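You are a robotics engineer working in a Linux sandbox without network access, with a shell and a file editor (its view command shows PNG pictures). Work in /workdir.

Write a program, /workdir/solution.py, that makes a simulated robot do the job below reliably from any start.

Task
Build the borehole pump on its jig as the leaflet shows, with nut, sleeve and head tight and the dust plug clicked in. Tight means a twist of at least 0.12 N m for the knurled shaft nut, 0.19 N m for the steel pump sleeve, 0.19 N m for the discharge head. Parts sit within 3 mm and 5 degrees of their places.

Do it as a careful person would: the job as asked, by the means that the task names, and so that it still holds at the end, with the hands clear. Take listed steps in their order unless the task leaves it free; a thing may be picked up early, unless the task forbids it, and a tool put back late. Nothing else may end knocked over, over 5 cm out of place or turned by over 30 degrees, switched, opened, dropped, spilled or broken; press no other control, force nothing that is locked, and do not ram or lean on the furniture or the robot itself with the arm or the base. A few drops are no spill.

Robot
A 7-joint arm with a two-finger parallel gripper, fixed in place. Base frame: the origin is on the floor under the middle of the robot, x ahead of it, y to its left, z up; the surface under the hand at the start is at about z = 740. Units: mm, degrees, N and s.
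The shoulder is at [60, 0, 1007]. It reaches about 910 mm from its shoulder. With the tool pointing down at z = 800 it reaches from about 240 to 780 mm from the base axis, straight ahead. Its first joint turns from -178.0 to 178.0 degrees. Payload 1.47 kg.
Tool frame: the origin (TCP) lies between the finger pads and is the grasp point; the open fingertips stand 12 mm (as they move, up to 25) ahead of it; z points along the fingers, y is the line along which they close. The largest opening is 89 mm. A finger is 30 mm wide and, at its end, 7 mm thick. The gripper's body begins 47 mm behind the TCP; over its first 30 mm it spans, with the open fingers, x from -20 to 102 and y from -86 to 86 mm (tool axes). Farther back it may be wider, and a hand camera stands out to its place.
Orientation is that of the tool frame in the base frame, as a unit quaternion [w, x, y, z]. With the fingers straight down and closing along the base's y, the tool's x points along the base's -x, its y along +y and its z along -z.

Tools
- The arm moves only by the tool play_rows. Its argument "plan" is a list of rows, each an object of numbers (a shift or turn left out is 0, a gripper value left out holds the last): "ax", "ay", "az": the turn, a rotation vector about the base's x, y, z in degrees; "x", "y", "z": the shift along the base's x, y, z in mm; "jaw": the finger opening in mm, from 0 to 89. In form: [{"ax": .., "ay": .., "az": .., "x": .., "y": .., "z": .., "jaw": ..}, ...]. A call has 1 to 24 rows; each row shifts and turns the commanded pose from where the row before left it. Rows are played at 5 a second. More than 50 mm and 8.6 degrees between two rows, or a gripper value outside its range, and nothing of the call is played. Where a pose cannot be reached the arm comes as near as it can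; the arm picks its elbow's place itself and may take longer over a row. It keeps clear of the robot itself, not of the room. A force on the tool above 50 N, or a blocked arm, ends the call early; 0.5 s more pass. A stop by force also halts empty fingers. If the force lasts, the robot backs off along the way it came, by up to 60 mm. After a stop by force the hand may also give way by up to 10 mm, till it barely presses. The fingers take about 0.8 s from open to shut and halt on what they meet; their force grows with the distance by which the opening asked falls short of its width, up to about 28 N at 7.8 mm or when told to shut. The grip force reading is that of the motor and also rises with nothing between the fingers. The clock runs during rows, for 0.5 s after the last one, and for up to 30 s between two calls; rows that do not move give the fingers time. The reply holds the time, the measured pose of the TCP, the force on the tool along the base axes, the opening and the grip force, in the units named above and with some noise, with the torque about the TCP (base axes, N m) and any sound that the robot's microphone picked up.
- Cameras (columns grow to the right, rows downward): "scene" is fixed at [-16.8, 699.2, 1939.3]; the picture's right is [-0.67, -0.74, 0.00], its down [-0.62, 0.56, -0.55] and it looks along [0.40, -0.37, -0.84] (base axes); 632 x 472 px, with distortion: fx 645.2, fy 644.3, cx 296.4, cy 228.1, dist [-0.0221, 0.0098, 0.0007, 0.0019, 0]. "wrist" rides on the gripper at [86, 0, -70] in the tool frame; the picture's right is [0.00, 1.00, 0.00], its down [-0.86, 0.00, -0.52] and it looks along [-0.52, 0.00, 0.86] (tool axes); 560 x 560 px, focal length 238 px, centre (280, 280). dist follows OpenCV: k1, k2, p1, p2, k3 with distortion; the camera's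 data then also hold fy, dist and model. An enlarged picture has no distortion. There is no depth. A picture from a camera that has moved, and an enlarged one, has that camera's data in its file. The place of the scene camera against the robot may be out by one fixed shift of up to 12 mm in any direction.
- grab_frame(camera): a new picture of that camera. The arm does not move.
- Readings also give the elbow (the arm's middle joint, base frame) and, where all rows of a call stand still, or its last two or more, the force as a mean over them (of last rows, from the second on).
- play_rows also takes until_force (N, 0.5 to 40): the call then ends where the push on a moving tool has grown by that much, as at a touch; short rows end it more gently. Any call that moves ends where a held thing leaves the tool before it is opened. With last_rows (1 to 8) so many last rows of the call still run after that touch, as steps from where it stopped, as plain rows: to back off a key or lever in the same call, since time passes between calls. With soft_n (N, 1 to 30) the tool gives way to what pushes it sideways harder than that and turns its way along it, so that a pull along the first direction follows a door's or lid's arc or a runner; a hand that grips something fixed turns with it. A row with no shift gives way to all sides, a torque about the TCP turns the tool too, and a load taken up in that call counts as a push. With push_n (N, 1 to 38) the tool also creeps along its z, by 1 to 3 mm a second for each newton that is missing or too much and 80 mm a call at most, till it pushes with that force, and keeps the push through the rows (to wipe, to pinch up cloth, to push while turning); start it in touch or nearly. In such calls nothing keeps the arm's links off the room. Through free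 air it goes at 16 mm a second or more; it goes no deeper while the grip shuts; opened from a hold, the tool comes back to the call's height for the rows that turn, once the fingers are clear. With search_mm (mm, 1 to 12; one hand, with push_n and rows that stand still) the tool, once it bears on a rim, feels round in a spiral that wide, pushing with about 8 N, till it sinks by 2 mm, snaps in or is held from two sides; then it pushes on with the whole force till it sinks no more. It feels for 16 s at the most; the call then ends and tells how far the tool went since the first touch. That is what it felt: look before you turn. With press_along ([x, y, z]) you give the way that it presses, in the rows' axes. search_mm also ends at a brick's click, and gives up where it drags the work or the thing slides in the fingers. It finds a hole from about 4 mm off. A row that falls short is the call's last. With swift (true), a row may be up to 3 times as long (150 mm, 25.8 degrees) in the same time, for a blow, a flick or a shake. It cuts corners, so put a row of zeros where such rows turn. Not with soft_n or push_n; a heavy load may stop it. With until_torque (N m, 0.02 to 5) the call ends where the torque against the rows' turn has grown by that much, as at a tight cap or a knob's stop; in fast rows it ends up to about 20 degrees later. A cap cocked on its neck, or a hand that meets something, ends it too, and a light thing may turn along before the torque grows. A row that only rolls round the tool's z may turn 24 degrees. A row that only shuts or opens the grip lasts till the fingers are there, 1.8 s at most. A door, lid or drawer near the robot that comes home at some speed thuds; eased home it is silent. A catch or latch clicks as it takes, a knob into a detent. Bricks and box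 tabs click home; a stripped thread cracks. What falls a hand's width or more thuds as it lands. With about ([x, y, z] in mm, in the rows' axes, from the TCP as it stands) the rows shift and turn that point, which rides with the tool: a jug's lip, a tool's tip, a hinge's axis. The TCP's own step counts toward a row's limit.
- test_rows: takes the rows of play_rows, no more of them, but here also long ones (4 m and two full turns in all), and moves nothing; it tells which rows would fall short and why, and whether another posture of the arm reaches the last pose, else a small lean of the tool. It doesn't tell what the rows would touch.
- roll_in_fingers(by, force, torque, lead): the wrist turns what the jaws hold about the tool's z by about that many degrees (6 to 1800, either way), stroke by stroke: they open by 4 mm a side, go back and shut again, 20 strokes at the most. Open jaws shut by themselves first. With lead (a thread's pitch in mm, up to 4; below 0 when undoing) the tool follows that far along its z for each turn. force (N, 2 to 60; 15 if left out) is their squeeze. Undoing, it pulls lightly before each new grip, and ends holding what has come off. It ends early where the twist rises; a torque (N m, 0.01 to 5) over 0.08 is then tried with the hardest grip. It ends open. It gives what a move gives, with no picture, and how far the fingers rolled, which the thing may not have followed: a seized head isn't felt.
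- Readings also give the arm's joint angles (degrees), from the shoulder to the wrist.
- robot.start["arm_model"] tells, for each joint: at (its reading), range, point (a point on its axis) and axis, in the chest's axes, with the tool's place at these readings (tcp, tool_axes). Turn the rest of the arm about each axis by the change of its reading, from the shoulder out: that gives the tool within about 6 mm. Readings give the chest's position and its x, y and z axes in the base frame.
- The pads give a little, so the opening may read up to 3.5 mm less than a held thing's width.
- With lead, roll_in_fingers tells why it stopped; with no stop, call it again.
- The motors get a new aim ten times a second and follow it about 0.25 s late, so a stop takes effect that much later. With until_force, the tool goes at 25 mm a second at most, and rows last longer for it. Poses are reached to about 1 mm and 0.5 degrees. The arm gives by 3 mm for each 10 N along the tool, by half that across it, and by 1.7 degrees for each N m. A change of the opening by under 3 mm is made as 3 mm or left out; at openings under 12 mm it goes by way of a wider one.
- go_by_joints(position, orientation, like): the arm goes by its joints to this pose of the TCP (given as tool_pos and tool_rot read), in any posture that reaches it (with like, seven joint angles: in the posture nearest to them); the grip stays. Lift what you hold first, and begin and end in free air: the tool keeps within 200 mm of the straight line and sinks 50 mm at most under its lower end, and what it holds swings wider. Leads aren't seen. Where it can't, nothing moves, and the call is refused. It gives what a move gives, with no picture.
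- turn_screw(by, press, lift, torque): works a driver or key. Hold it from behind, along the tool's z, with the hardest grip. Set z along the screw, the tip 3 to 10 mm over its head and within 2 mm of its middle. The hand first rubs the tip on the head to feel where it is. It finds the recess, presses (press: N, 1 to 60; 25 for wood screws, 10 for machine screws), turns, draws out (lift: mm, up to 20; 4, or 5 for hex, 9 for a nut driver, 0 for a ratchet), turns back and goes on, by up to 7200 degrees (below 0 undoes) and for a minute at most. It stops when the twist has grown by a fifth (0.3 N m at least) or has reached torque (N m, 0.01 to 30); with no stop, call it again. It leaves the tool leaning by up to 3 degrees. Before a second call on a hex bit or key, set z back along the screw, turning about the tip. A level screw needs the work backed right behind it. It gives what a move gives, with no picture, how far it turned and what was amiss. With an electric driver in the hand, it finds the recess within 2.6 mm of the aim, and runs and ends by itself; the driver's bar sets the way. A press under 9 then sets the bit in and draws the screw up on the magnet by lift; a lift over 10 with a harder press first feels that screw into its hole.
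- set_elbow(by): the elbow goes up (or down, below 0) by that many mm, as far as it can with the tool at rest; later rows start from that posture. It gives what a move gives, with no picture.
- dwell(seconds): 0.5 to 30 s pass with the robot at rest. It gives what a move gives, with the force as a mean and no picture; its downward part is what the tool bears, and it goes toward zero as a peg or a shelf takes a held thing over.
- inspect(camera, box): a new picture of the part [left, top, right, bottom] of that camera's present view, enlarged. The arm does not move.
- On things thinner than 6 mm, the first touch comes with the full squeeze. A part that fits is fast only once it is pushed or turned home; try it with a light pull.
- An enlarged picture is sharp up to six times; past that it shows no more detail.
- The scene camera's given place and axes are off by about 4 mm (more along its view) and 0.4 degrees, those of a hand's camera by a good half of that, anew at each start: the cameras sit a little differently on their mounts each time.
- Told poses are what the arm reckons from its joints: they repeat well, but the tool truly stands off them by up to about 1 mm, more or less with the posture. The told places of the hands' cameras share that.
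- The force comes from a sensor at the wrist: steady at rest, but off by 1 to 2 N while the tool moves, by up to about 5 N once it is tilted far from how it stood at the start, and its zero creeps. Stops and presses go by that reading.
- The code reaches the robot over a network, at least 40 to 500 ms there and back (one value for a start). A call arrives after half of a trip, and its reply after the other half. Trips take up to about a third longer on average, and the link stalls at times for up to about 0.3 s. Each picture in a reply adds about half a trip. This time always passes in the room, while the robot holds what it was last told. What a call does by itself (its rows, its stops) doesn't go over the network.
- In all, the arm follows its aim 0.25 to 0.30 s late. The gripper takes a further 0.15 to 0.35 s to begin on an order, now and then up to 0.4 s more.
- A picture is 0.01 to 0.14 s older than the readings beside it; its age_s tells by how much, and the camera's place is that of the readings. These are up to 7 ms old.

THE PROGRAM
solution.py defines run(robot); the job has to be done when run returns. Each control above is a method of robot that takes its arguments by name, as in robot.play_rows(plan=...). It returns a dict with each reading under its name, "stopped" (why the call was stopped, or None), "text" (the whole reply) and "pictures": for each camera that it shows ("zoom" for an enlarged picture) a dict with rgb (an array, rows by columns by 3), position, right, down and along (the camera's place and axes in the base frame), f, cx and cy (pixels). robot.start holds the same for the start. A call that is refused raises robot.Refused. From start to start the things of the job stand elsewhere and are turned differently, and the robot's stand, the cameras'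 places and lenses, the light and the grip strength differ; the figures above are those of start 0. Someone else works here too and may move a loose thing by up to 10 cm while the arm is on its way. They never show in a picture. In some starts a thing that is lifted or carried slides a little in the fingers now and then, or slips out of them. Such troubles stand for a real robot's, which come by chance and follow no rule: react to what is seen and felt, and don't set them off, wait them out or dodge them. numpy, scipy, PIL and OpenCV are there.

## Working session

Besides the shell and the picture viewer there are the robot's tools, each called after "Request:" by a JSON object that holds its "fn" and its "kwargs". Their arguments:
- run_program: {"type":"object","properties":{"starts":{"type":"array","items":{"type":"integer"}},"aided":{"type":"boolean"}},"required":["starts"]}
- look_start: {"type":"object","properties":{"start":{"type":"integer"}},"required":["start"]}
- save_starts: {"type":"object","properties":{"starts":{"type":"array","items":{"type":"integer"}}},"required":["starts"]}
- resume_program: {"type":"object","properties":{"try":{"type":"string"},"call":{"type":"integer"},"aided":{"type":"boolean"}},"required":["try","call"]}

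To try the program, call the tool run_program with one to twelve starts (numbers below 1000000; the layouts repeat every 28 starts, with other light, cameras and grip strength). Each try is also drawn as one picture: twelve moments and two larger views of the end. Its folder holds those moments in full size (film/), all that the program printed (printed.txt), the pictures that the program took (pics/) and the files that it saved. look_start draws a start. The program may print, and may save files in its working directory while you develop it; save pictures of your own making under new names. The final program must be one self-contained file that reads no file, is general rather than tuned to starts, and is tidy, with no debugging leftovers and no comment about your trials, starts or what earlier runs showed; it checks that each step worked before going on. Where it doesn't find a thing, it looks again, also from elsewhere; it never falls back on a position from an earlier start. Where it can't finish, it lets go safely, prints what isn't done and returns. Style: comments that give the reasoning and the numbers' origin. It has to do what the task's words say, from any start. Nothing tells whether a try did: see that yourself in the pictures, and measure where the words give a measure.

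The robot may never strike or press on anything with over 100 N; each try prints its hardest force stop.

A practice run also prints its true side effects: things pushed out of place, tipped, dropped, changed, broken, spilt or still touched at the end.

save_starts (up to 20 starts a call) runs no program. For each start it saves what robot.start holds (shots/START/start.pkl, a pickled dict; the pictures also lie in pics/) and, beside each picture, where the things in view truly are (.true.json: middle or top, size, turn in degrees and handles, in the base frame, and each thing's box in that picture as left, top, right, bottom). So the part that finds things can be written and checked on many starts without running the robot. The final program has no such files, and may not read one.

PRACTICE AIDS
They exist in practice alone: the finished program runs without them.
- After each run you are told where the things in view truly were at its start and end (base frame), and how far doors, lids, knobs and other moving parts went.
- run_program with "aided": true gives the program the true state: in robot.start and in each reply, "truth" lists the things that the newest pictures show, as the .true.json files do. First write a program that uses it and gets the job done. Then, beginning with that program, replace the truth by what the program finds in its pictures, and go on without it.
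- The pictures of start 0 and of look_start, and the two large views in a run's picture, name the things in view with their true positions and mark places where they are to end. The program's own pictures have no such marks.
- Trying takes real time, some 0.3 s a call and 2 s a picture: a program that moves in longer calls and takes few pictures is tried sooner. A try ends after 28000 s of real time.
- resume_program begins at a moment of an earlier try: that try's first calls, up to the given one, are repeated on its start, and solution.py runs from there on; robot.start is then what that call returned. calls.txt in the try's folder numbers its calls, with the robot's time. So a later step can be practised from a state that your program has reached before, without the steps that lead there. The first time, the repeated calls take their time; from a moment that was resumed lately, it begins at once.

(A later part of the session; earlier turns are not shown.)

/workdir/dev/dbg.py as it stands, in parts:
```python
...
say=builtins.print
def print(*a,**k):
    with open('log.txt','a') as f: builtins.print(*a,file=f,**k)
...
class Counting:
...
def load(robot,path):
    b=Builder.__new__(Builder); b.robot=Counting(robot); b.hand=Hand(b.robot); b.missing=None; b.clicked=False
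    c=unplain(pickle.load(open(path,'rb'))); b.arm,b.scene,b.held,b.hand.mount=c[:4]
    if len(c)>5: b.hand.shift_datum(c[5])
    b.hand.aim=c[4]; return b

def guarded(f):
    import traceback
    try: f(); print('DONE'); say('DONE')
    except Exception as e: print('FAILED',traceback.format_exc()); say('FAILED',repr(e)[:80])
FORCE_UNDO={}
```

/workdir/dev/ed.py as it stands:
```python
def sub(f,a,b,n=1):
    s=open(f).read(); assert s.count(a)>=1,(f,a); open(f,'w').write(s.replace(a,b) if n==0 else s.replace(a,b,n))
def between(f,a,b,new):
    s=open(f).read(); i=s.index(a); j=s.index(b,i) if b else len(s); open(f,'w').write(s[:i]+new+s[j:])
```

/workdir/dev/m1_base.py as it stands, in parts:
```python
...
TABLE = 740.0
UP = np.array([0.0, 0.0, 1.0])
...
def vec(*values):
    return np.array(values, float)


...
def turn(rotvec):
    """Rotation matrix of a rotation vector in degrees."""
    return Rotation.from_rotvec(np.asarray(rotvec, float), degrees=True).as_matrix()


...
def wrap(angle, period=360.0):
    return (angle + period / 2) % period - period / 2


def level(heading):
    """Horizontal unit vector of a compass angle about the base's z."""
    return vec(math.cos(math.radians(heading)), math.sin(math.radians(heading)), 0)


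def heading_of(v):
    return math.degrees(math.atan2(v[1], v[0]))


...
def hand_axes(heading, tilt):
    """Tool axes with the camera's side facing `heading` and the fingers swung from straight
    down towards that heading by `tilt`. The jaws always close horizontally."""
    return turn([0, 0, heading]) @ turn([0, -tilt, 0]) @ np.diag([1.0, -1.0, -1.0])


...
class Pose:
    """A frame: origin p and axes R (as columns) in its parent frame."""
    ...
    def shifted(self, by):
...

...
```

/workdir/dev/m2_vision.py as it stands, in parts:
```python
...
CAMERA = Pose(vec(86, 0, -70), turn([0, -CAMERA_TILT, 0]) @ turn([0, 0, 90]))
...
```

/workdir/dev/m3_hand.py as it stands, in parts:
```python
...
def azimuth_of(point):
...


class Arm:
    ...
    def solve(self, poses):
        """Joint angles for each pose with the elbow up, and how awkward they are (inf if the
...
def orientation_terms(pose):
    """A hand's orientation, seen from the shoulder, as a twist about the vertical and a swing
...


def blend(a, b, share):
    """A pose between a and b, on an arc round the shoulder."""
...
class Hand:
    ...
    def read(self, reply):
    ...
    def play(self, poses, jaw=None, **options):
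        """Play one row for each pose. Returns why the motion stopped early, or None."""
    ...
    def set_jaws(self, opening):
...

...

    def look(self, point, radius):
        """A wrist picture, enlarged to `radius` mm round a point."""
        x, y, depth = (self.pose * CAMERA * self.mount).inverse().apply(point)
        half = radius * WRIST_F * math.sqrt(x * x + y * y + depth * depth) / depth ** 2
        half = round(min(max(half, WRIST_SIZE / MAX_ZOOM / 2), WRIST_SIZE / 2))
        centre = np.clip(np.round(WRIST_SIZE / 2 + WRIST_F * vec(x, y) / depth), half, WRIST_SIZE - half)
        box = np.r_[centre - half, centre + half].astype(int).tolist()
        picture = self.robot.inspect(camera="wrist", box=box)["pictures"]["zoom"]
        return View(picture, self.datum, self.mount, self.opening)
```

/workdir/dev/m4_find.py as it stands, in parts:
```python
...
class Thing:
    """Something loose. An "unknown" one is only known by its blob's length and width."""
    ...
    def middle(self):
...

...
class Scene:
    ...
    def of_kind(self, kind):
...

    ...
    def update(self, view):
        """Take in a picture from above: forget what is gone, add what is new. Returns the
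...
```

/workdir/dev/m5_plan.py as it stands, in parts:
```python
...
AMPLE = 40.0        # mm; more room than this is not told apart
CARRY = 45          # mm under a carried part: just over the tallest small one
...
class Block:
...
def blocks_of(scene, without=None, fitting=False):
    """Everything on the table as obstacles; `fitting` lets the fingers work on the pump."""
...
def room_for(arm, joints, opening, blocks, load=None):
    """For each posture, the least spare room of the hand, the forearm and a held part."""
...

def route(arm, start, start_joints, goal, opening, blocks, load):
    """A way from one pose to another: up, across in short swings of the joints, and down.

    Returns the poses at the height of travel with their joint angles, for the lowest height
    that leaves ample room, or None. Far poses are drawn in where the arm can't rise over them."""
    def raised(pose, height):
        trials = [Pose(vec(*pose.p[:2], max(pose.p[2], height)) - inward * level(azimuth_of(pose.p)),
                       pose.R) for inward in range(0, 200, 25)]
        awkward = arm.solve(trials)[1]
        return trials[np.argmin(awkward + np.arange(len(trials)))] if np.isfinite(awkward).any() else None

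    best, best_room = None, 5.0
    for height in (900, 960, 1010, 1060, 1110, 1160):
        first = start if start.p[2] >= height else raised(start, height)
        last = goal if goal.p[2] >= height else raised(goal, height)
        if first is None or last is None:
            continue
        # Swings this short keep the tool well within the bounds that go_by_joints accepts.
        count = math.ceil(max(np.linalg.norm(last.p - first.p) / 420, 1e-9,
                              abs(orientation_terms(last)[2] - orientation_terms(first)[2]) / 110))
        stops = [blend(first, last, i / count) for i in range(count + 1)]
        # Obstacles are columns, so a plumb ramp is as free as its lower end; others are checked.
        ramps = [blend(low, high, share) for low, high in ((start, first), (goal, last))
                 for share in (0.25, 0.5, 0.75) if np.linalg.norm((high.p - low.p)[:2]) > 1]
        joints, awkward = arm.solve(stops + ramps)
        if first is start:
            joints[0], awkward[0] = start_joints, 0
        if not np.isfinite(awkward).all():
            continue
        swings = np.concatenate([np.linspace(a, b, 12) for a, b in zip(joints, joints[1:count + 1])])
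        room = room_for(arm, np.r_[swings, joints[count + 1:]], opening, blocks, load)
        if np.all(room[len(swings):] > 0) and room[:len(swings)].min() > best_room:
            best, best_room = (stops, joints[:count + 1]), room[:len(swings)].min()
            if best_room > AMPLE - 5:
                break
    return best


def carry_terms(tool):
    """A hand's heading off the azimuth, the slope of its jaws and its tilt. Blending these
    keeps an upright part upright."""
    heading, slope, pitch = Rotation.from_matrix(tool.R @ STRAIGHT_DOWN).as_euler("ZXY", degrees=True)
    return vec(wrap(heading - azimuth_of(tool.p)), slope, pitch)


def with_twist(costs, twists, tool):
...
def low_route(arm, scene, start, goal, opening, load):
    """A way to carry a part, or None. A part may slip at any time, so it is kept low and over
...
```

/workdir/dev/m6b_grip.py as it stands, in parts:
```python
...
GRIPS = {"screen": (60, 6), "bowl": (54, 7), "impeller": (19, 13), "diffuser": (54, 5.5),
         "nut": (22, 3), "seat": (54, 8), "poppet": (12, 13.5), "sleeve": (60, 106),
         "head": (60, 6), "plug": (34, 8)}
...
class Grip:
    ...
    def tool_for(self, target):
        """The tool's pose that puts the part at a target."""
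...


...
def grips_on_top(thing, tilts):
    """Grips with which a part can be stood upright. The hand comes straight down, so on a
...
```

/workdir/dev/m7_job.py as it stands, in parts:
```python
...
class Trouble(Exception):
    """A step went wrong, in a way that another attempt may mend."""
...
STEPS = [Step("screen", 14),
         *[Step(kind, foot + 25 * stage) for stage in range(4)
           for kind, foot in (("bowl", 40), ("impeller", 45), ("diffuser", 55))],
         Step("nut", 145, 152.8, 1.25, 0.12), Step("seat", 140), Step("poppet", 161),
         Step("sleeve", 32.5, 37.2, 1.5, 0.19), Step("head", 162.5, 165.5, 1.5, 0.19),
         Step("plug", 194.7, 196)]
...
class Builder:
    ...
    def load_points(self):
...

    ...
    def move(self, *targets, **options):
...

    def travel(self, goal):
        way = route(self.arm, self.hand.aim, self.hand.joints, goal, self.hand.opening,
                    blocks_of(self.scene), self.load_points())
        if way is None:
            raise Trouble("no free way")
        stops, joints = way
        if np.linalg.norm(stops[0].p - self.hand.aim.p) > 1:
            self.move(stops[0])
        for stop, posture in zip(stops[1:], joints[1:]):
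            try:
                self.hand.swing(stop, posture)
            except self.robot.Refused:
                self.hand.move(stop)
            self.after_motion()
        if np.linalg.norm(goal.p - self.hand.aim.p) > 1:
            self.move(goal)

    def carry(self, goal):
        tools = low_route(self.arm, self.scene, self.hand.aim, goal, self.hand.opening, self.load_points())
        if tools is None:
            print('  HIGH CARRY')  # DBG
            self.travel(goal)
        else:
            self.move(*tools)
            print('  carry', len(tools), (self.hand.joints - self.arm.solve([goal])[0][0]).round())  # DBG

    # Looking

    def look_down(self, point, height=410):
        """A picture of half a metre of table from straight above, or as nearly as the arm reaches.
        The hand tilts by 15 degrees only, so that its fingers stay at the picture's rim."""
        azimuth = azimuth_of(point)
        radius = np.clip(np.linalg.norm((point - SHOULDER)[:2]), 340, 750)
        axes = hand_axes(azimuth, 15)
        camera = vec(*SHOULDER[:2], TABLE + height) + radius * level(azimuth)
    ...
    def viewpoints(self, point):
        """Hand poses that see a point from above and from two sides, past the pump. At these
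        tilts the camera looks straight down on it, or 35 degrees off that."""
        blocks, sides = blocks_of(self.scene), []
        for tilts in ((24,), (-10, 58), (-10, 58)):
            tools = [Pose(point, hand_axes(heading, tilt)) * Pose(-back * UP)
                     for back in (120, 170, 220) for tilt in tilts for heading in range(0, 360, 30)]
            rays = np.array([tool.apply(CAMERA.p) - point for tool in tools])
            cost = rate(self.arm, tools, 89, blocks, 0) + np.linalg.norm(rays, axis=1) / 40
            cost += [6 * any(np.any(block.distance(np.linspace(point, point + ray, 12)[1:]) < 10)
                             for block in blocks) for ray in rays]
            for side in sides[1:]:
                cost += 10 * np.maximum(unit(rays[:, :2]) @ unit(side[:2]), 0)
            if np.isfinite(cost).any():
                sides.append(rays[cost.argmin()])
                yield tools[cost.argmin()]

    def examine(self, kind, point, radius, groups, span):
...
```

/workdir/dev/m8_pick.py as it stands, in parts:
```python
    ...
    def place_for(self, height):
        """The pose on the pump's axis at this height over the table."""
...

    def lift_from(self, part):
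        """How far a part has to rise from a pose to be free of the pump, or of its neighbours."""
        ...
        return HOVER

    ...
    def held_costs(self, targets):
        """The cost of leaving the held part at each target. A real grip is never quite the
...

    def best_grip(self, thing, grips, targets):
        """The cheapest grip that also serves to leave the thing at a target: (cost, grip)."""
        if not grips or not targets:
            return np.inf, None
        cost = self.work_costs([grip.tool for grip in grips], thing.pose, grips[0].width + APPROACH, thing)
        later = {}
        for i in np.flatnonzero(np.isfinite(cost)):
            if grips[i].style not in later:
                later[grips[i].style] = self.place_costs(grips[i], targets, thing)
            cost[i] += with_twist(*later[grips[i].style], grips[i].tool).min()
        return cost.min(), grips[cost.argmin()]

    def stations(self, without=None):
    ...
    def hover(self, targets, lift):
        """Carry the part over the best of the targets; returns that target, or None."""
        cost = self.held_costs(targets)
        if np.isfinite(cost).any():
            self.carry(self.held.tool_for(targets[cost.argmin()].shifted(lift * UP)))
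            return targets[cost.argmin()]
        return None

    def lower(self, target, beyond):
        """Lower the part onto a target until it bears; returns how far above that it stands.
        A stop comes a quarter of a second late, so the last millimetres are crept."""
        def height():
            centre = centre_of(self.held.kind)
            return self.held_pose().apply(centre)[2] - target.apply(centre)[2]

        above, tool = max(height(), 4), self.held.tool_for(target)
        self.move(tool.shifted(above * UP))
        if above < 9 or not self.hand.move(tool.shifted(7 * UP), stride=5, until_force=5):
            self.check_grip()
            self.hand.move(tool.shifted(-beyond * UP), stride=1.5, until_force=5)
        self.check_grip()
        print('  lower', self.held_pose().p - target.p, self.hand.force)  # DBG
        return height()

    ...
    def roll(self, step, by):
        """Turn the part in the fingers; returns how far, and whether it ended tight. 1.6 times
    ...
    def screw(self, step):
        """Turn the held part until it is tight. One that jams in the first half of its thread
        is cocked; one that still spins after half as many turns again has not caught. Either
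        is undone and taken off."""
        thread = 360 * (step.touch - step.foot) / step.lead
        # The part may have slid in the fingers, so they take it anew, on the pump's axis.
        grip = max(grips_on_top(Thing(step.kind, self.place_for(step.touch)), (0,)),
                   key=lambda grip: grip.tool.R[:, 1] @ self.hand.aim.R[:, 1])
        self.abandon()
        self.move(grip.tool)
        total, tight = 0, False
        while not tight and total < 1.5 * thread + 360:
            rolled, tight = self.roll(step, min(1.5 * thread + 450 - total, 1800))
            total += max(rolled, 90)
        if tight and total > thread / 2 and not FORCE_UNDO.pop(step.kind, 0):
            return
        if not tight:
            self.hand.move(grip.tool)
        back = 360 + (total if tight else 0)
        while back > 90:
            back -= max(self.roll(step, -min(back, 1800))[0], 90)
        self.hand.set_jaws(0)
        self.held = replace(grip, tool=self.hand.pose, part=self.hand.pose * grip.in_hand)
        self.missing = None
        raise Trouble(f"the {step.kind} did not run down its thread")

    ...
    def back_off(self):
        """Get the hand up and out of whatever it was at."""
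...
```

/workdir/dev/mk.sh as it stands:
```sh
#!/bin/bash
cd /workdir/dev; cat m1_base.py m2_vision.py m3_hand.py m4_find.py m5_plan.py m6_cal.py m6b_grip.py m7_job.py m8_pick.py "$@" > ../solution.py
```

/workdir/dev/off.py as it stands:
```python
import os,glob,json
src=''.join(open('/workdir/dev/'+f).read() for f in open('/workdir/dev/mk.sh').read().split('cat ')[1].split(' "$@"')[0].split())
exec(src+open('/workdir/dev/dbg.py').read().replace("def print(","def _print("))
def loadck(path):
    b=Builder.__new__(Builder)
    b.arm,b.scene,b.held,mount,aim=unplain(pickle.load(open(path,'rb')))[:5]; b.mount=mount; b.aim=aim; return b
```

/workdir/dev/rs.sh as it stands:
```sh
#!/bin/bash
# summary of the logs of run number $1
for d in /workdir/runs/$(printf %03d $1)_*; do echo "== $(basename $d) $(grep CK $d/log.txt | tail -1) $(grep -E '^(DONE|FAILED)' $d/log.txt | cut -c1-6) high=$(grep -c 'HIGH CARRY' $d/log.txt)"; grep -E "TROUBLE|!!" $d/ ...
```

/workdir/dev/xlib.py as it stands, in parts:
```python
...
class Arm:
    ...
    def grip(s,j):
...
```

Request:
{"fn": "resume_program", "kwargs": {"try": "043_start65", "call": 485}}

```text
start 65: the program ran to its end; ended at 1214 s after 128 calls; force stops 0; side effects: bh sleeve is still touched; picture: runs/045_start65/film.png
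truly, at the start (base frame, mm): suction screen middle [331.0, -396.0, 749.0], turned 153.0 degrees; stage bowl middle [369.0, 53.0, 749.0], turned 149.0 degrees; stage impeller middle [522.0, -129.0, 752.0], turned -81.0 degrees; stage diffuser middle [679.0, 29.0, 747.0], turned -85.0 degrees; stage bowl middle [503.0, -273.0, 749.0], turned 89.0 degrees; stage impeller middle [715.0, 378.0, 752.0], turned -68.0 degrees; stage diffuser middle [611.0, 157.0, 747.0], turned -100.0 degrees; stage bowl middle [555.0, 259.0, 749.0], turned -82.0 degrees; stage impeller middle [477.0, -8.0, 752.0], turned 173.0 degrees; stage diffuser middle [468.0, 209.0, 747.0], turned 64.0 degrees; stage bowl middle [434.0, 322.0, 749.0], turned -66.0 degrees; stage impeller middle [591.0, -38.0, 752.0], turned 67.0 degrees; stage diffuser middle [724.0, 215.0, 747.0], turned -5.0 degrees; valve seat middle [529.0, -571.0, 755.0], turned -169.0 degrees; valve poppet middle [463.0, -359.0, 752.0], turned -13.0 degrees; knurled shaft nut middle [660.0, -39.0, 746.0], turned 6.0 degrees
truly, at the end (base frame, mm): suction screen middle [594.0, -150.0, 763.0], turned -170.0 degrees; valve seat middle [594.0, -150.0, 894.0], turned -139.0 degrees; valve poppet middle [595.0, -150.0, 913.0], turned 9.0 degrees; steel pump sleeve middle [595.0, -150.0, 844.0], turned -99.0 degrees; discharge head middle [437.0, -589.0, 759.0], turned -68.0 degrees; red dust plug middle [659.0, -176.0, 749.0], turned -67.0 degrees; leaflet middle [925.0, 92.0, 873.0], turned -80.0 degrees
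shut [ -0.3   0.7 165.5] 50 [ 2.4  1.1 -0.3] [-0.08 -0.    0.01] 60.0
-10 [ -0.7   1.4 165.3] 40 [0.8 3.4 0.3] [-0.02  0.01 -0.06] 59.5
-10! [ -0.2   1.3 165.2] 31 [-0.5  0.5 -0.2] [-0.06 -0.03  0.01] 60.0
-10 [  0.2   1.5 165.2] 21 [ 0.2 -0.  -0.5] [-0.02  0.   -0.02] 60.0
-10 [  0.5   1.6 165.1] 11 [ 0.5  0.5 -0.1] [-0.08 -0.02 -0.  ] 60.0
-10 [  0.8   1.6 165.4] 1 [ 2.8  1.  -0.2] [-0.12  0.02  0.  ] 60.0
-10 [  1.1   1.6 165.4] -9 [ 3.2  0.8 -0.1] [-0.05  0.03  0.01] 60.0
-10 [  1.4   1.6 165. ] -19 [ 4.6 -0.1 -0.2] [-0.06  0.01 -0.01] 60.0
-10 [  1.7   1.4 165. ] -29 [ 5.  -0.7 -0.1] [-0.    0.01 -0.  ] 60.0
-20 [  2.1   1.  165.1] -49 [ 6.7 -0.3 -0.4] [ 0.07 -0.1   0.01] 60.0
10 [  1.6   0.9 165.1] -39 [ 6.  -1.4 -0.2] [-0.01 -0.04 -0.02] 60.0
10 [  1.3   1.  165.2] -29 [ 4.3 -0.3 -0.3] [-0.06  0.02 -0.06] 60.0
40 [  0.2   1.  165.1] 11 [ 2.3 -0.5 -0.1] [-0.1   0.01 -0.04] 60.0
40 [ -0.1   0.7 165.2] 51 [ 0.  -0.2 -0.1] [-0.05  0.02 -0.03] 60.0
```

```bash
cd /workdir/dev; cat > pr.py <<'EOF'
def run(robot):
    b=load(robot,'/workdir/runs/043_start65/ck_16.pkl'); h=b.hand; h.aim=h.pose
    step=STEPS[16]; home=h.pose
    def show(tag):
        T=[];F=[]
        for _ in range(6): h.read(robot.dwell(seconds=.5)); T.append(h.reply['wrist_torque']); F.append(h.force)
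        say(tag,(h.pose.p-b.scene.jig.p).round(1),round(heading_of(h.pose.R[:,1])),np.mean(F,0).round(1),np.mean(T,0).round(2),h.opening)
    say(b.scene.jig.p)
    r=b.roll(step,1800); say(r,h.reply['text'][:0]); show('rolled')
    if r[0]>300: return
    h.set_jaws(0); show('shut')
    def tw(a):
        s=h.move(Pose(h.aim.p,turn(a*UP)@h.aim.R),until_torque=0.8); show('%d'%a+'!'*bool(s))
    for a in (-3,-3,-3,3,3,3,3,3,10,10,10): tw(a)
EOF
./mk.sh dbg.py pr.py
```

```text
(no output)
```

Request:
{"fn": "resume_program", "kwargs": {"try": "043_start65", "call": 485}}

```text
start 65: the program ran to its end; ended at 1169 s after 91 calls; force stops 0; side effects: bh sleeve is still touched; picture: runs/046_start65/film.png
truly, at the start (base frame, mm): suction screen middle [331.0, -396.0, 749.0], turned 153.0 degrees; stage bowl middle [369.0, 53.0, 749.0], turned 149.0 degrees; stage impeller middle [522.0, -129.0, 752.0], turned -81.0 degrees; stage diffuser middle [679.0, 29.0, 747.0], turned -85.0 degrees; stage bowl middle [503.0, -273.0, 749.0], turned 89.0 degrees; stage impeller middle [715.0, 378.0, 752.0], turned -68.0 degrees; stage diffuser middle [611.0, 157.0, 747.0], turned -100.0 degrees; stage bowl middle [555.0, 259.0, 749.0], turned -82.0 degrees; stage impeller middle [477.0, -8.0, 752.0], turned 173.0 degrees; stage diffuser middle [468.0, 209.0, 747.0], turned 64.0 degrees; stage bowl middle [434.0, 322.0, 749.0], turned -66.0 degrees; stage impeller middle [591.0, -38.0, 752.0], turned 67.0 degrees; stage diffuser middle [724.0, 215.0, 747.0], turned -5.0 degrees; valve seat middle [529.0, -571.0, 755.0], turned -169.0 degrees; valve poppet middle [463.0, -359.0, 752.0], turned -13.0 degrees; knurled shaft nut middle [660.0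, -39.0, 746.0], turned 6.0 degrees
truly, at the end (base frame, mm): suction screen middle [594.0, -150.0, 763.0], turned -170.0 degrees; valve seat middle [595.0, -150.0, 894.0], turned -139.0 degrees; valve poppet middle [595.0, -150.0, 913.0], turned 9.0 degrees; steel pump sleeve middle [595.0, -150.0, 844.0], turned -72.0 degrees; discharge head middle [437.0, -589.0, 759.0], turned -68.0 degrees; red dust plug middle [659.0, -176.0, 749.0], turned -67.0 degrees; leaflet middle [925.0, 92.0, 873.0], turned -80.0 degrees
[ 594.45 -149.73  739.5 ]
(0.0, True) 
rolled [ -0.6   0.  165.1] -101 [-0.2  0.2  0.1] [-0.06 -0.01 -0.03] 74.5
shut [ -0.6   0.  165.2] -101 [-0.1  0.3  0.1] [-0.05 -0.01 -0.03] 59.5
-3 [ -0.6   0.  165.2] -104 [-0.1  0.3 -0.1] [-0.06 -0.03 -0.1 ] 59.5
-3 [ -0.6   0.1 165.1] -107 [-0.2 -0.  -0.2] [-0.08 -0.01 -0.02] 59.5
-3 [ -0.5   0.2 165.1] -110 [0.1 0.5 0.1] [-0.04  0.01  0.06] 59.5
3 [ -0.6   0.2 165.1] -107 [-0.5  0.3 -0. ] [-0.08 -0.02 -0.03] 59.5
3 [ -0.6   0.1 165.2] -104 [ 0.2 -0.5 -0. ] [-0.05  0.07 -0.04] 59.5
3 [ -0.6   0.  165.2] -101 [-0.2 -0.4  0.1] [-0.06 -0.01 -0.06] 59.5
3 [ -0.6  -0.1 165.2] -98 [-0.2  0.  -0. ] [-0.08 -0.06 -0.03] 59.5
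3 [ -0.6  -0.2 165.2] -95 [-0.   0.2 -0.2] [-0.06  0.03 -0.03] 59.5
10 [ -0.7  -0.3 165.3] -85 [-0.4 -0.  -0.4] [-0.07 -0.03 -0.02] 59.5
10 [ -1.1  -0.3 165.4] -75 [ 0.8 -1.9 -0.6] [-0.19 -0.11 -0.02] 59.5
10 [ -1.1  -0.4 165.4] -65 [ 0.9 -2.1  0.1] [-0.17 -0.16 -0.03] 59.5
```

```bash
cd /workdir/dev; python3 - <<'EOF'
from ed import *
f='m8_pick.py'
sub(f,'''        """Turn the held part until it is tight. One that jams in the first half of its thread
        is cocked; one that still spins after half as many turns again has not caught. Either
        is undone and taken off."""''','''        """Turn the held part until it is tight. A jolt, as when the thread catches, also stops
        the turning, so a stop only counts if it repeats without headway. A part that stays jammed
        in the first half of its thread is cocked; one that still spins after half as many turns
        again has not caught. Either is undone and taken off."""''')
between(f,'        total, tight = 0, False\n','        while back > 90:','''        total, stops = 0, 0
        while total < 1.5 * thread + 360 and stops < (2 if total > thread / 2 else 6):
            rolled, tight = self.roll(step, min(1.5 * thread + 450 - total, 1800))
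            total += rolled if tight else max(rolled, 90)
            stops = tight * (1 + stops * (rolled < 30))
        if stops > 1 and total > thread / 2 and not FORCE_UNDO.pop(step.kind, 0):
            return
        if not stops:
            self.hand.move(grip.tool)
        back = 360 + (total if stops else 0)
''')
EOF
cat > pr.py <<'EOF'
def run(robot):
    b=load(robot,'/workdir/runs/043_start65/ck_16.pkl'); h=b.hand; h.aim=h.pose
    step=STEPS[16]
    b.held=max(grips_on_top(Thing(step.kind, b.place_for(step.touch)), (0,)),key=lambda grip: grip.tool.R[:, 1] @ h.aim.R[:, 1])
    b.scene.things=[t for t in b.scene.things if t.kind!='sleeve']
    FORCE_UNDO.update(sleeve=1,head=1)
    try: b.screw(step)
    except Trouble as e: print('TROUBLE',e); b.back_off()
    guarded(b.carry_on)
EOF
./mk.sh dbg.py pr.py
```

```text
(no output)
```

Request:
{"fn": "resume_program", "kwargs": {"try": "043_start65", "call": 485}}

```text
start 65: the program ran to its end; ended at 1987 s after 178 calls; force stops 0; side effects: none; picture: runs/047_start65/film.png
truly, at the start (base frame, mm): suction screen middle [331.0, -396.0, 749.0], turned 153.0 degrees; stage bowl middle [369.0, 53.0, 749.0], turned 149.0 degrees; stage impeller middle [522.0, -129.0, 752.0], turned -81.0 degrees; stage diffuser middle [679.0, 29.0, 747.0], turned -85.0 degrees; stage bowl middle [503.0, -273.0, 749.0], turned 89.0 degrees; stage impeller middle [715.0, 378.0, 752.0], turned -68.0 degrees; stage diffuser middle [611.0, 157.0, 747.0], turned -100.0 degrees; stage bowl middle [555.0, 259.0, 749.0], turned -82.0 degrees; stage impeller middle [477.0, -8.0, 752.0], turned 173.0 degrees; stage diffuser middle [468.0, 209.0, 747.0], turned 64.0 degrees; stage bowl middle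 [434.0, 322.0, 749.0], turned -66.0 degrees; stage impeller middle [591.0, -38.0, 752.0], turned 67.0 degrees; stage diffuser middle [724.0, 215.0, 747.0], turned -5.0 degrees; valve seat middle [529.0, -571.0, 755.0], turned -169.0 degrees; valve poppet middle [463.0, -359.0, 752.0], turned -13.0 degrees; knurled shaft nut middle [660.0, -39.0, 746.0], turned 6.0 degrees
truly, at the end (base frame, mm): suction screen middle [594.0, -150.0, 763.0], turned -170.0 degrees; valve seat middle [595.0, -150.0, 894.0], turned -137.0 degrees; valve poppet middle [595.0, -150.0, 913.0], turned 10.0 degrees; steel pump sleeve middle [595.0, -150.0, 839.0], turned 150.0 degrees; discharge head middle [595.0, -150.0, 922.0], turned -82.0 degrees; red dust plug middle [659.0, -176.0, 749.0], turned -67.0 degrees
FAILED Trouble('no free way')
```

```bash
cd /workdir; cat > dev/c.sh <<'EOF'
#!/bin/bash
sed -E 's/ +/ /g; s/np.float64//g; s/the twist at the wrist rose to the torque asked for/TQ/; s/it turns too hard, or the strokes slip, at about/SLIP/; s/the force on the tool changed by as much as was asked.*/TOUCH/; s/; the commanded pose.*one//' | cut -c1-${1:-110}
EOF
chmod +x dev/c.sh; grep -E "roll|TROUBLE|lower|!!" runs/047_start65/log.txt | grep -v '!!.*twist' | dev/c.sh
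```

```text
 roll 0.0 [ 593.7 -149.7 903.94] 74.5 TQ
 roll 0.0 [ 593.8 -149.6 904.04] 74.5 TQ
 roll 1.0 [ 593.8 -149.6 903.84] 74.5 TQ
 roll 0.0 [ 593.7 -149.4 903.84] 74.5 TQ
 roll 0.0 [ 593.7 -149.4 903.84] 75.2 TQ
 roll 21.0 [ 594.2 -148.5 903.74] 74.5 TQ
 roll -382.0 [ 595.4 -149.9 905.14] 75.5 None
TROUBLE the sleeve did not run down its thread
 lower [0.05 0.44 0.41] [-0.4 0.1 -3. ]
 lower [ 0.87 -0.18 0.49] [ 2.1 1.3 -3.4]
 roll 21.0 [ 593.6 -149. 904.34] 75.5 TQ
 roll 891.0 [ 595. -149.8 901.24] 75.5 None
 roll 132.0 [ 595.1 -150.2 900.24] 74.8 TQ
 roll 1.0 [ 595.6 -149.7 900.14] 75.5 TQ
 roll -1010.0 [ 595. -149.7 905.84] 75.5 None
 roll -395.0 [ 595.4 -149.7 907.34] 74.5 None
TROUBLE 49 the sleeve did not run down its thread
 lower [-0.65 0.26 0.34] [-0.2 -0.1 -3.2]
 lower [ 0.45 -0.82 0.56] [ 2.2 -2. -3.4]
 roll 1038.0 [ 595. -150.4 899.44] 75.5 TQ
 roll 1.0 [ 594.9 -150.5 899.34] 74.5 TQ
 lower [0.55 0.73 0.78] [ 2.8 0.9 -3.4]
 roll 715.0 [ 595.4 -150. 928.84] 74.5 TQ
 roll 1.0 [ 595.6 -150. 929.14] 75.2 TQ
 roll -900.0 [ 595.3 -150.1 933.14] 75.2 None
 roll -176.0 [ 595. -150.1 933.14] 75.2 None
TROUBLE 110 the head did not run down its thread
 lower [-0.43 0.31 0.01] [ 0.4 -0.3 -3.4]
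 lower [ 0.01 -0.31 -0.04] [ 0.7 0. -3.6]
 roll 712.0 [ 595.2 -150.3 929.94] 74.8 TQ
 roll 1.0 [ 595.3 -150.3 930.04] 75.2 TQ
TROUBLE 145 no free way
TROUBLE 148 no free way
TROUBLE 151 no free way
TROUBLE 154 no free way
TROUBLE 157 no free way
TROUBLE 160 no free way
TROUBLE 163 no free way
TROUBLE 166 no free way
TROUBLE 169 no free way
TROUBLE 172 no free way
TROUBLE 175 no free way
TROUBLE 178 no free way
```

```bash
cd /workdir/dev; grep -m2 -B2 "no free way" ../runs/047_start65/log.txt | ./c.sh; tail -22 ../runs/047_start65/log.txt | grep -E "line [0-9]+, in" | awk '{print $NF}' | tr '\n' ' '; cat > pr.py <<'EOF'
def run(robot):
    b=load(robot,'/workdir/runs/043_start65/ck_16.pkl'); h=b.hand; h.aim=h.pose
    step=STEPS[16]
    def show(tag):
        T=[];F=[]
        for _ in range(12): h.play([h.aim]); T.append(h.reply['wrist_torque']); F.append(h.force)
        say(tag,(h.pose.p-b.scene.jig.p).round(1),np.mean(F,0).round(1),np.std(F,0).round(1),np.mean(T,0).round(2),np.std(T,0).round(2))
    show('open'); h.set_jaws(0); show('shut'); h.move(h.aim.shifted(-1.5*UP)); show('pressed'); h.move(h.aim.shifted(5*UP)); show('lifted')
    h.move(h.aim.shifted(-4*UP)); show('down')
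    for i in range(3):
        s=h.move(Pose(h.aim.p-0.2*UP,turn(-30*UP)@h.aim.R)); show('turned')
    say(b.roll(step,200)); say(h.reply['text'][:400])
EOF
./mk.sh dbg.py pr.py
```

```text
CK 18 call 142 t 1942.5
 pick plug [ 659.74 -176.18 740. ] 0 (-20,) [16. 0. 20.]
TROUBLE 145 no free way
 pick plug [ 659.82 -176.05 740. ] 0 (-20,) [16. 0. 20.]
TROUBLE 148 no free way
fit fetch rearrange stand_up transfer pick travel 
```

Request:
{"fn": "resume_program", "kwargs": {"try": "043_start65", "call": 485}}

```text
start 65: the program ran to its end; ended at 1181 s after 104 calls; force stops 0; side effects: none; picture: runs/048_start65/film.png
truly, at the start (base frame, mm): suction screen middle [331.0, -396.0, 749.0], turned 153.0 degrees; stage bowl middle [369.0, 53.0, 749.0], turned 149.0 degrees; stage impeller middle [522.0, -129.0, 752.0], turned -81.0 degrees; stage diffuser middle [679.0, 29.0, 747.0], turned -85.0 degrees; stage bowl middle [503.0, -273.0, 749.0], turned 89.0 degrees; stage impeller middle [715.0, 378.0, 752.0], turned -68.0 degrees; stage diffuser middle [611.0, 157.0, 747.0], turned -100.0 degrees; stage bowl middle [555.0, 259.0, 749.0], turned -82.0 degrees; stage impeller middle [477.0, -8.0, 752.0], turned 173.0 degrees; stage diffuser middle [468.0, 209.0, 747.0], turned 64.0 degrees; stage bowl middle [434.0, 322.0, 749.0], turned -66.0 degrees; stage impeller middle [591.0, -38.0, 752.0], turned 67.0 degrees; stage diffuser middle [724.0, 215.0, 747.0], turned -5.0 degrees; valve seat middle [529.0, -571.0, 755.0], turned -169.0 degrees; valve poppet middle [463.0, -359.0, 752.0], turned -13.0 degrees; knurled shaft nut middle [660.0, -39.0, 746.0], turned 6.0 degrees
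truly, at the end (base frame, mm): suction screen middle [594.0, -150.0, 763.0], turned -170.0 degrees; valve seat middle [594.0, -150.0, 894.0], turned -139.0 degrees; valve poppet middle [595.0, -150.0, 913.0], turned 9.0 degrees; steel pump sleeve middle [595.0, -150.0, 843.0], turned -35.0 degrees; discharge head middle [437.0, -589.0, 759.0], turned -68.0 degrees; red dust plug middle [659.0, -176.0, 749.0], turned -67.0 degrees; leaflet middle [925.0, 92.0, 873.0], turned -80.0 degrees
open [ -0.6   0.1 165.3] [-0.3  0.3 -0.2] [0.1 0.1 0.1] [-0.07 -0.02 -0.03] [0.01 0.01 0.  ]
shut [ -0.6  -0.1 165.4] [-0.2  0.4 -0.1] [0.1 0.1 0. ] [-0.01 -0.04 -0.01] [0.07 0.02 0.06]
pressed [ -0.6  -0.1 165.4] [-0.6  0.5  2.4] [0.1 0.1 0.1] [-0.06 -0.01 -0.01] [0.08 0.03 0.05]
lifted [ -0.6  -0.1 165.5] [ 2.7 -0.4 -4.2] [0.1 0.1 0.1] [-0.08 -0.09 -0.02] [0.07 0.03 0.04]
down [ -0.6  -0.1 165.4] [ 0.   0.4 -0.1] [0.1 0.2 0.1] [-0.07  0.01  0.01] [0.07 0.02 0.06]
turned [ -0.3   0.7 165.3] [2.1 1.5 1.6] [0.1 0.1 0.1] [-0.04  0.02 -0.01] [0.02 0.02 0.01]
turned [  0.3   1.7 165. ] [2.9 1.9 1.3] [0.1 0.1 0.1] [-0.07  0.03 -0.01] [0.05 0.02 0.05]
turned [  1.2   1.8 164.9] [4.6 2.1 1. ] [0.1 0.1 0.1] [-0.06  0.01  0.02] [0.03 0.01 0.02]
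(200.0, False)
t: 1180.5
tool_pos: [595.4, -149.8, 903.3]
tool_rot: [0.0, -0.498, 0.867, -0.001]
ft_force: [-0.3, 0.5, -0.1]
mean force: [-0.27, 0.41, -0.1]
wrist_torque: [-0.11, -0.02, -0.03]
gripper_width: 75.5
grasp_force: 0.1
joint angles: [-6.7, 19.9, -10.0, 102.2, 3.8, 58.1, 102.0]
elbow: [205.9, -26.0, 1265.1]
chest position: [-0.1, 0.1, 1007.0]
chest axes: [[1.0, 0.0, 0.0], [0.0, 1.0, 0.0], [0.0, 0.0, 1.
```

```bash
cd /workdir/dev; cat > /tmp/t.py <<'EOF'
exec(open('/workdir/dev/off.py').read())
b=loadck('/workdir/runs/047_start65/ck_18.pkl')
th=b.scene.of_kind('plug')[0]; blocks=blocks_of(b.scene)
g=[g for g in grips_on_top(th,(-20,)) if abs(carry_terms(g.tool)[0]-16)<5][0]
goal=g.tool.shifted(55*UP)
for op in (44,60,75,89): say(op,[room_for(b.arm,b.arm.solve([goal.shifted(z*UP)])[0],op,blocks).round(1)[0] for z in (-55,0,50,100,150,200,300)])
say([b.arm.solve([goal.shifted(z*UP)])[1].round(1)[0] for z in range(0,400,50)])
az=azimuth_of(th.middle); ax=hand_axes(az,15); start=Pose(vec(*th.middle[:2],TABLE+410)-ax@CAMERA.p,ax)
say(start.p,route(b.arm,start,b.arm.solve([start])[0][0],goal,75,blocks,None))
for h in (900,960,1010,1060,1110,1160):
    tr=[Pose(vec(*goal.p[:2],h)-i*level(azimuth_of(goal.p)),goal.R) for i in range(0,200,25)]; a=b.arm.solve(tr)[1]; say(h,a.round(1),np.argmin(a+np.arange(8)))
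EOF
python3 /tmp/t.py
```

```text
44 [np.float64(3.0), np.float64(5.7), np.float64(10.3), np.float64(-5.7), np.float64(8.5), np.float64(40.0), np.float64(40.0)]
60 [np.float64(5.7), np.float64(5.7), np.float64(11.2), np.float64(-3.7), np.float64(11.5), np.float64(40.0), np.float64(40.0)]
75 [np.float64(5.7), np.float64(5.7), np.float64(13.6), np.float64(0.4), np.float64(16.5), np.float64(40.0), np.float64(40.0)]
89 [np.float64(5.7), np.float64(5.7), np.float64(17.4), np.float64(5.6), np.float64(22.8), np.float64(40.0), np.float64(40.0)]
[np.float64(2.2), np.float64(3.2), np.float64(inf), np.float64(inf), np.float64(inf), np.float64(inf), np.float64(inf), np.float64(inf)]
[ 597.4  -158.29 1060.13] None
900 [inf 1.5 0.8 0.5 0.3 0.1 0.1 0.1] 1
960 [inf 2.6 1.3 0.7 0.4 0.3 0.2 0.1] 2
1010 [inf inf 2.2 1.2 0.8 0.5 0.3 0.3] 3
1060 [inf inf inf 2.3 1.3 0.9 0.6 0.5] 3
1110 [inf inf inf inf 2.9 1.7 1.2 0.9] 5
1160 [inf inf inf inf inf inf 2.3 1.6] 6
```

```bash
cd /workdir/dev; python3 - <<'EOF'
from ed import *
between('m5_plan.py','    def raised(pose, height):','def carry_terms','''    def raised(pose, height):
        if pose.p[2] >= height:
            return pose
        shifts = np.array([(-inward, aside, height - pose.p[2])
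                           for inward in range(0, 200, 25) for aside in (0, 110, -110)])
        trials = [pose.shifted(shift) for shift in shifts @ turn([0, 0, -azimuth_of(pose.p)])]
        cost = arm.solve(trials)[1] + np.abs(shifts[:, :2]).sum(1) / 25
        for i in cheapest(cost, 10):
            # Obstacles are columns, so a plumb ramp is as free as its lower end; others are checked.
            if not shifts[i, :2].any():
                return trials[i]
            ramp, awkward = arm.solve([blend(pose, trials[i], share) for share in np.linspace(0.15, 0.9, 6)])
            if np.isfinite(awkward).all() and room_for(arm, ramp, opening, blocks, load).min() > 0:
                return trials[i]
        return None

    best, best_room = None, 5.0
    for height in (900, 960, 1010, 1060, 1110, 1160):
        first, last = raised(start, height), raised(goal, height)
        if first is None or last is None:
            continue
        # Swings this short keep the tool well within the bounds that go_by_joints accepts.
        count = math.ceil(max(np.linalg.norm(last.p - first.p) / 420, 1e-9,
                              abs(orientation_terms(last)[2] - orientation_terms(first)[2]) / 110))
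        stops = [blend(first, last, i / count) for i in range(count + 1)]
        joints, awkward = arm.solve(stops)
        if first is start:
            joints[0], awkward[0] = start_joints, 0
        if not np.isfinite(awkward).all():
            continue
        swings = np.concatenate([np.linspace(a, b, 12) for a, b in zip(joints, joints[1:])])
        room = room_for(arm, swings, opening, blocks, load).min()
        if room > best_room:
            best, best_room = (stops, joints), room
            if room > AMPLE - 5:
                break
    return best


''')
sub('m5_plan.py','''def route(arm''','''def cheapest(costs, count):
    """The indices of up to `count` finite costs, lowest first."""
    return [i for i in np.argsort(costs)[:count] if np.isfinite(costs[i])]


def route(arm''')
sub('m5_plan.py','Far poses are drawn in where the arm can\'t rise over them."""','Where the arm can\'t rise straight over a far pose, it\n    leaves it on a ramp."""')
between('m7_job.py','    def travel(self, goal):','        stops, joints = way','''    def way_to(self, goal):
        return route(self.arm, self.hand.aim, self.hand.joints, goal, self.hand.opening,
                     blocks_of(self.scene), self.load_points())

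    def travel(self, goal):
        way = self.way_to(goal)
        if way is None:
            raise Trouble("there is no free way")
''')
between('m7_job.py','    def carry(self, goal):','    # Looking','''    def carry(self, goals):
        """Carry the held part to the first of some tool poses that it can get to, low over the
        table if that can be; returns the index of that pose, or None."""
        for index, goal in enumerate(goals):
            tools = low_route(self.arm, self.scene, self.hand.aim, goal, self.hand.opening, self.load_points())
            if tools:
                self.move(*tools)
                print('  carry', index, len(tools), (self.hand.joints - self.arm.solve([goal])[0][0]).round())  # DBG
                return index
        for index, goal in enumerate(goals):
            if self.way_to(goal):
                print('  HIGH CARRY')  # DBG
                self.travel(goal)
                return index
        return None

''')
f='m8_pick.py'
between(f,'        cost = self.held_costs(targets)\n        if np.isfinite(cost).any():','    def lower(','''        best = [targets[i] for i in cheapest(self.held_costs(targets), 5)]
        index = self.carry([self.held.tool_for(target.shifted(lift * UP)) for target in best])
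        return None if index is None else best[index]

''')
sub(f,'''        return cost.min(), grips[cost.argmin()]
''','''        for i in cheapest(cost, 12):
            if self.way_to(grips[i].tool.shifted(self.lift_from(thing.pose) * UP)):
                return cost[i], grips[i]
        return np.inf, None
''')
sub('m7_job.py','''            if np.isfinite(cost).any():
                sides.append(rays[cost.argmin()])
                yield tools[cost.argmin()]
''','''            for i in cheapest(cost, 8):
                if self.way_to(tools[i]):
                    sides.append(rays[i])
                    yield tools[i]
                    break
''')
sub('m3_hand.py','''    def look(self''','''    def steady_twist(self):
        """The twist about the vertical. Single readings jitter by up to 0.07 N m while the
        jaws grip the sleeve's thin wall, so it takes the mean of eight."""
        replies = [self.read(self.robot.dwell(seconds=0.5)) for _ in range(8)]
        return np.mean([reply["wrist_torque"][2] for reply in replies])

    def look(self''')
EOF
python3 /tmp/t.py | sed -n 6p | cut -c1-100
cat > pr.py <<'EOF'
class Probe(Builder):
    def screw(self, step):
        super().screw(step); h=self.hand
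        z=h.steady_twist(); h.set_jaws(0); out=[h.steady_twist()-z]; a0=heading_of(h.pose.R[:,1]); A=[]
        for i in range(10):
            h.move(Pose(h.aim.p,turn(-(1 if i<6 else 3)*UP)@h.aim.R)); out.append(h.steady_twist()-z); A.append(wrap(a0-heading_of(h.pose.R[:,1])))
            if out[-1]>3*step.torque: break
        print('PROBE',step.kind,round(z,2),np.array(out),np.array(A).round(1))
        h.set_jaws(GRIPS[step.kind][0]+10)
def run(robot):
    guarded(Probe(Counting(robot)).build)
EOF
./mk.sh dbg.py pr.py
```

```text
[ 597.4  -158.29 1060.13] ([Pose(p=array([ 597.4 , -158.29, 1060.13]), R=array([[ 0.93, -0.28,  0.25
```

Request:
{"fn": "run_program", "kwargs": {"starts": [65,68]}}

```text
start 65: the program ran to its end; ended at 2118 s after 879 calls; force stops 0; side effects: bh plug is still touched; picture: runs/049_start65/film.png
truly, at the start (base frame, mm): suction screen middle [331.0, -396.0, 749.0], turned 153.0 degrees; stage bowl middle [369.0, 53.0, 749.0], turned 149.0 degrees; stage impeller middle [522.0, -129.0, 752.0], turned -81.0 degrees; stage diffuser middle [679.0, 29.0, 747.0], turned -85.0 degrees; stage bowl middle [503.0, -273.0, 749.0], turned 89.0 degrees; stage impeller middle [715.0, 378.0, 752.0], turned -68.0 degrees; stage diffuser middle [611.0, 157.0, 747.0], turned -100.0 degrees; stage bowl middle [555.0, 259.0, 749.0], turned -82.0 degrees; stage impeller middle [477.0, -8.0, 752.0], turned 173.0 degrees; stage diffuser middle [468.0, 209.0, 747.0], turned 64.0 degrees; stage bowl middle [434.0, 322.0, 749.0], turned -66.0 degrees; stage impeller middle [591.0, -38.0, 752.0], turned 67.0 degrees; stage diffuser middle [724.0, 215.0, 747.0], turned -5.0 degrees; valve seat middle [529.0, -571.0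, 755.0], turned -169.0 degrees; valve poppet middle [463.0, -359.0, 752.0], turned -13.0 degrees; knurled shaft nut middle [660.0, -39.0, 746.0], turned 6.0 degrees
truly, at the end (base frame, mm): suction screen middle [596.0, -150.0, 763.0], turned -171.0 degrees; steel pump sleeve middle [595.0, -150.0, 839.0], turned -97.0 degrees; discharge head middle [595.0, -150.0, 922.0], turned -31.0 degrees; red dust plug middle [660.0, -176.0, 807.0], turned -70.0 degrees; leaflet middle [925.0, 92.0, 873.0], turned -80.0 degrees
FAILED Trouble('there is no room to put the plug down')

start 68: the program ran to its end; ended at 1670 s after 911 calls; force stops 0; side effects: none; picture: runs/049_start68/film.png
truly, at the start (base frame, mm): suction screen middle [615.0, -461.0, 749.0], turned -47.0 degrees; stage bowl middle [556.0, 73.0, 749.0], turned 93.0 degrees; stage impeller middle [758.0, -102.0, 752.0], turned -152.0 degrees; stage diffuser middle [515.0, -55.0, 747.0], turned -67.0 degrees; stage bowl middle [595.0, 213.0, 749.0], turned -149.0 degrees; stage impeller middle [711.0, 93.0, 752.0], turned 49.0 degrees; stage diffuser middle [299.0, 117.0, 747.0], turned 66.0 degrees; stage bowl middle [560.0, 302.0, 749.0], turned -180.0 degrees; stage impeller middle [632.0, 122.0, 752.0], turned -136.0 degrees; stage diffuser middle [686.0, 301.0, 747.0], turned -161.0 degrees; stage bowl middle [382.0, 4.0, 749.0], turned 83.0 degrees; stage impeller middle [539.0, 425.0, 752.0], turned 121.0 degrees; stage diffuser middle [724.0, 402.0, 747.0], turned 52.0 degrees; valve seat middle [526.0, -319.0, 755.0], turned 159.0 degrees; valve poppet middle [349.0, -160.0, 752.0], turned -108.0 degrees; knurled shaft nut middle [387.0, -363.0, 746.0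], turned -4.0 degrees
truly, at the end (base frame, mm): suction screen middle [596.0, -50.0, 763.0], turned -38.0 degrees; steel pump sleeve middle [595.0, -50.0, 839.0], turned 120.0 degrees; discharge head middle [595.0, -50.0, 922.0], turned 143.0 degrees; red dust plug middle [595.0, -50.0, 943.0], turned -166.0 degrees; leaflet middle [908.0, 122.0, 873.0], turned -90.0 degrees
DONE
```

```bash
cd /workdir; dev/rs.sh 49 100 5; grep -hE "PROBE|roll" runs/049_*/log.txt | dev/c.sh 170 | awk '/roll/{printf "%s%s ",$2,$NF; next} {print}'
```

```text
== 049_start65 CK 18 call 829 t 1726.0 FAILED high=0
TROUBLE 836 the plug is not where it was
TROUBLE 868 there is no room to put the plug down
TROUBLE 869 there is no room to put the plug down
TROUBLE 870 there is no room to put the plug down
TROUBLE 871 there is no room to put the plug down
    raise Trouble(f"there is no room to put the {kind} down")
<run_path>.Trouble: there is no room to put the plug down

== 049_start68 CK 18 call 878 t 1623.3 DONE high=0
TROUBLE 275 the diffuser is not where it was
TROUBLE 610 the sleeve was upside down
  !! 1156.8 None stopped in row 5: the held thing left the tool; the commanded pose is now the measu
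TROUBLE 667 the sleeve slipped out of the fingers
1070.0None 900.0None 469.0TQ 16.0TQ PROBE nut -0.03 [ 0.04 0.07 0.08 0.08 0.09 0.06 0.05 0.04 -0. -0.04 -0.06] [ 0.9 1.8 2.7 3.5 4.7 5.6 8.7 11.9 14.8 18. ]
1.0TQ 0.0TQ 1.0TQ 0.0TQ 0.0TQ 1040.0TQ 1.0TQ PROBE sleeve -0.04 [0.06 0.25 0.29 0.43 0.5 0.54 0.54 0.4 0.25 0.37 0.61] [ 0.7 1.4 2.3 3.2 3.9 5.2 8.1 11.5 14.3 16.9]
715.0TQ 1.0TQ PROBE head -0.04 [-0. 0.32 0.31 0.32 0.31 0.49 0.46 0.29 0.28 0.65] [ 0.6 1.5 2.6 3.6 4.3 5.2 8.2 11.6 13.6]
1060.0None 900.0None 488.0TQ 1.0TQ PROBE nut -0.0 [ 0.06 0.03 0.07 0.08 0.07 0.1 0.13 0.04 0.02 0. -0.06] [ 0.9 1.7 2.6 3.8 4.7 6.1 9.1 11.9 15.1 17.8]
1.0TQ 20.0TQ 825.0None 222.0TQ 0.0TQ PROBE sleeve 0.0 [0. 0.3 0.23 0.28 0.24 0.26 0.54 0.63] [0.6 1.6 2.5 3.7 4.6 5.2 7.8]
702.0TQ 0.0TQ PROBE head -0.01 [0. 0.33 0.32 0.33 0.33 0.7 ] [0.5 1.4 2.4 3.3 3.8]
```

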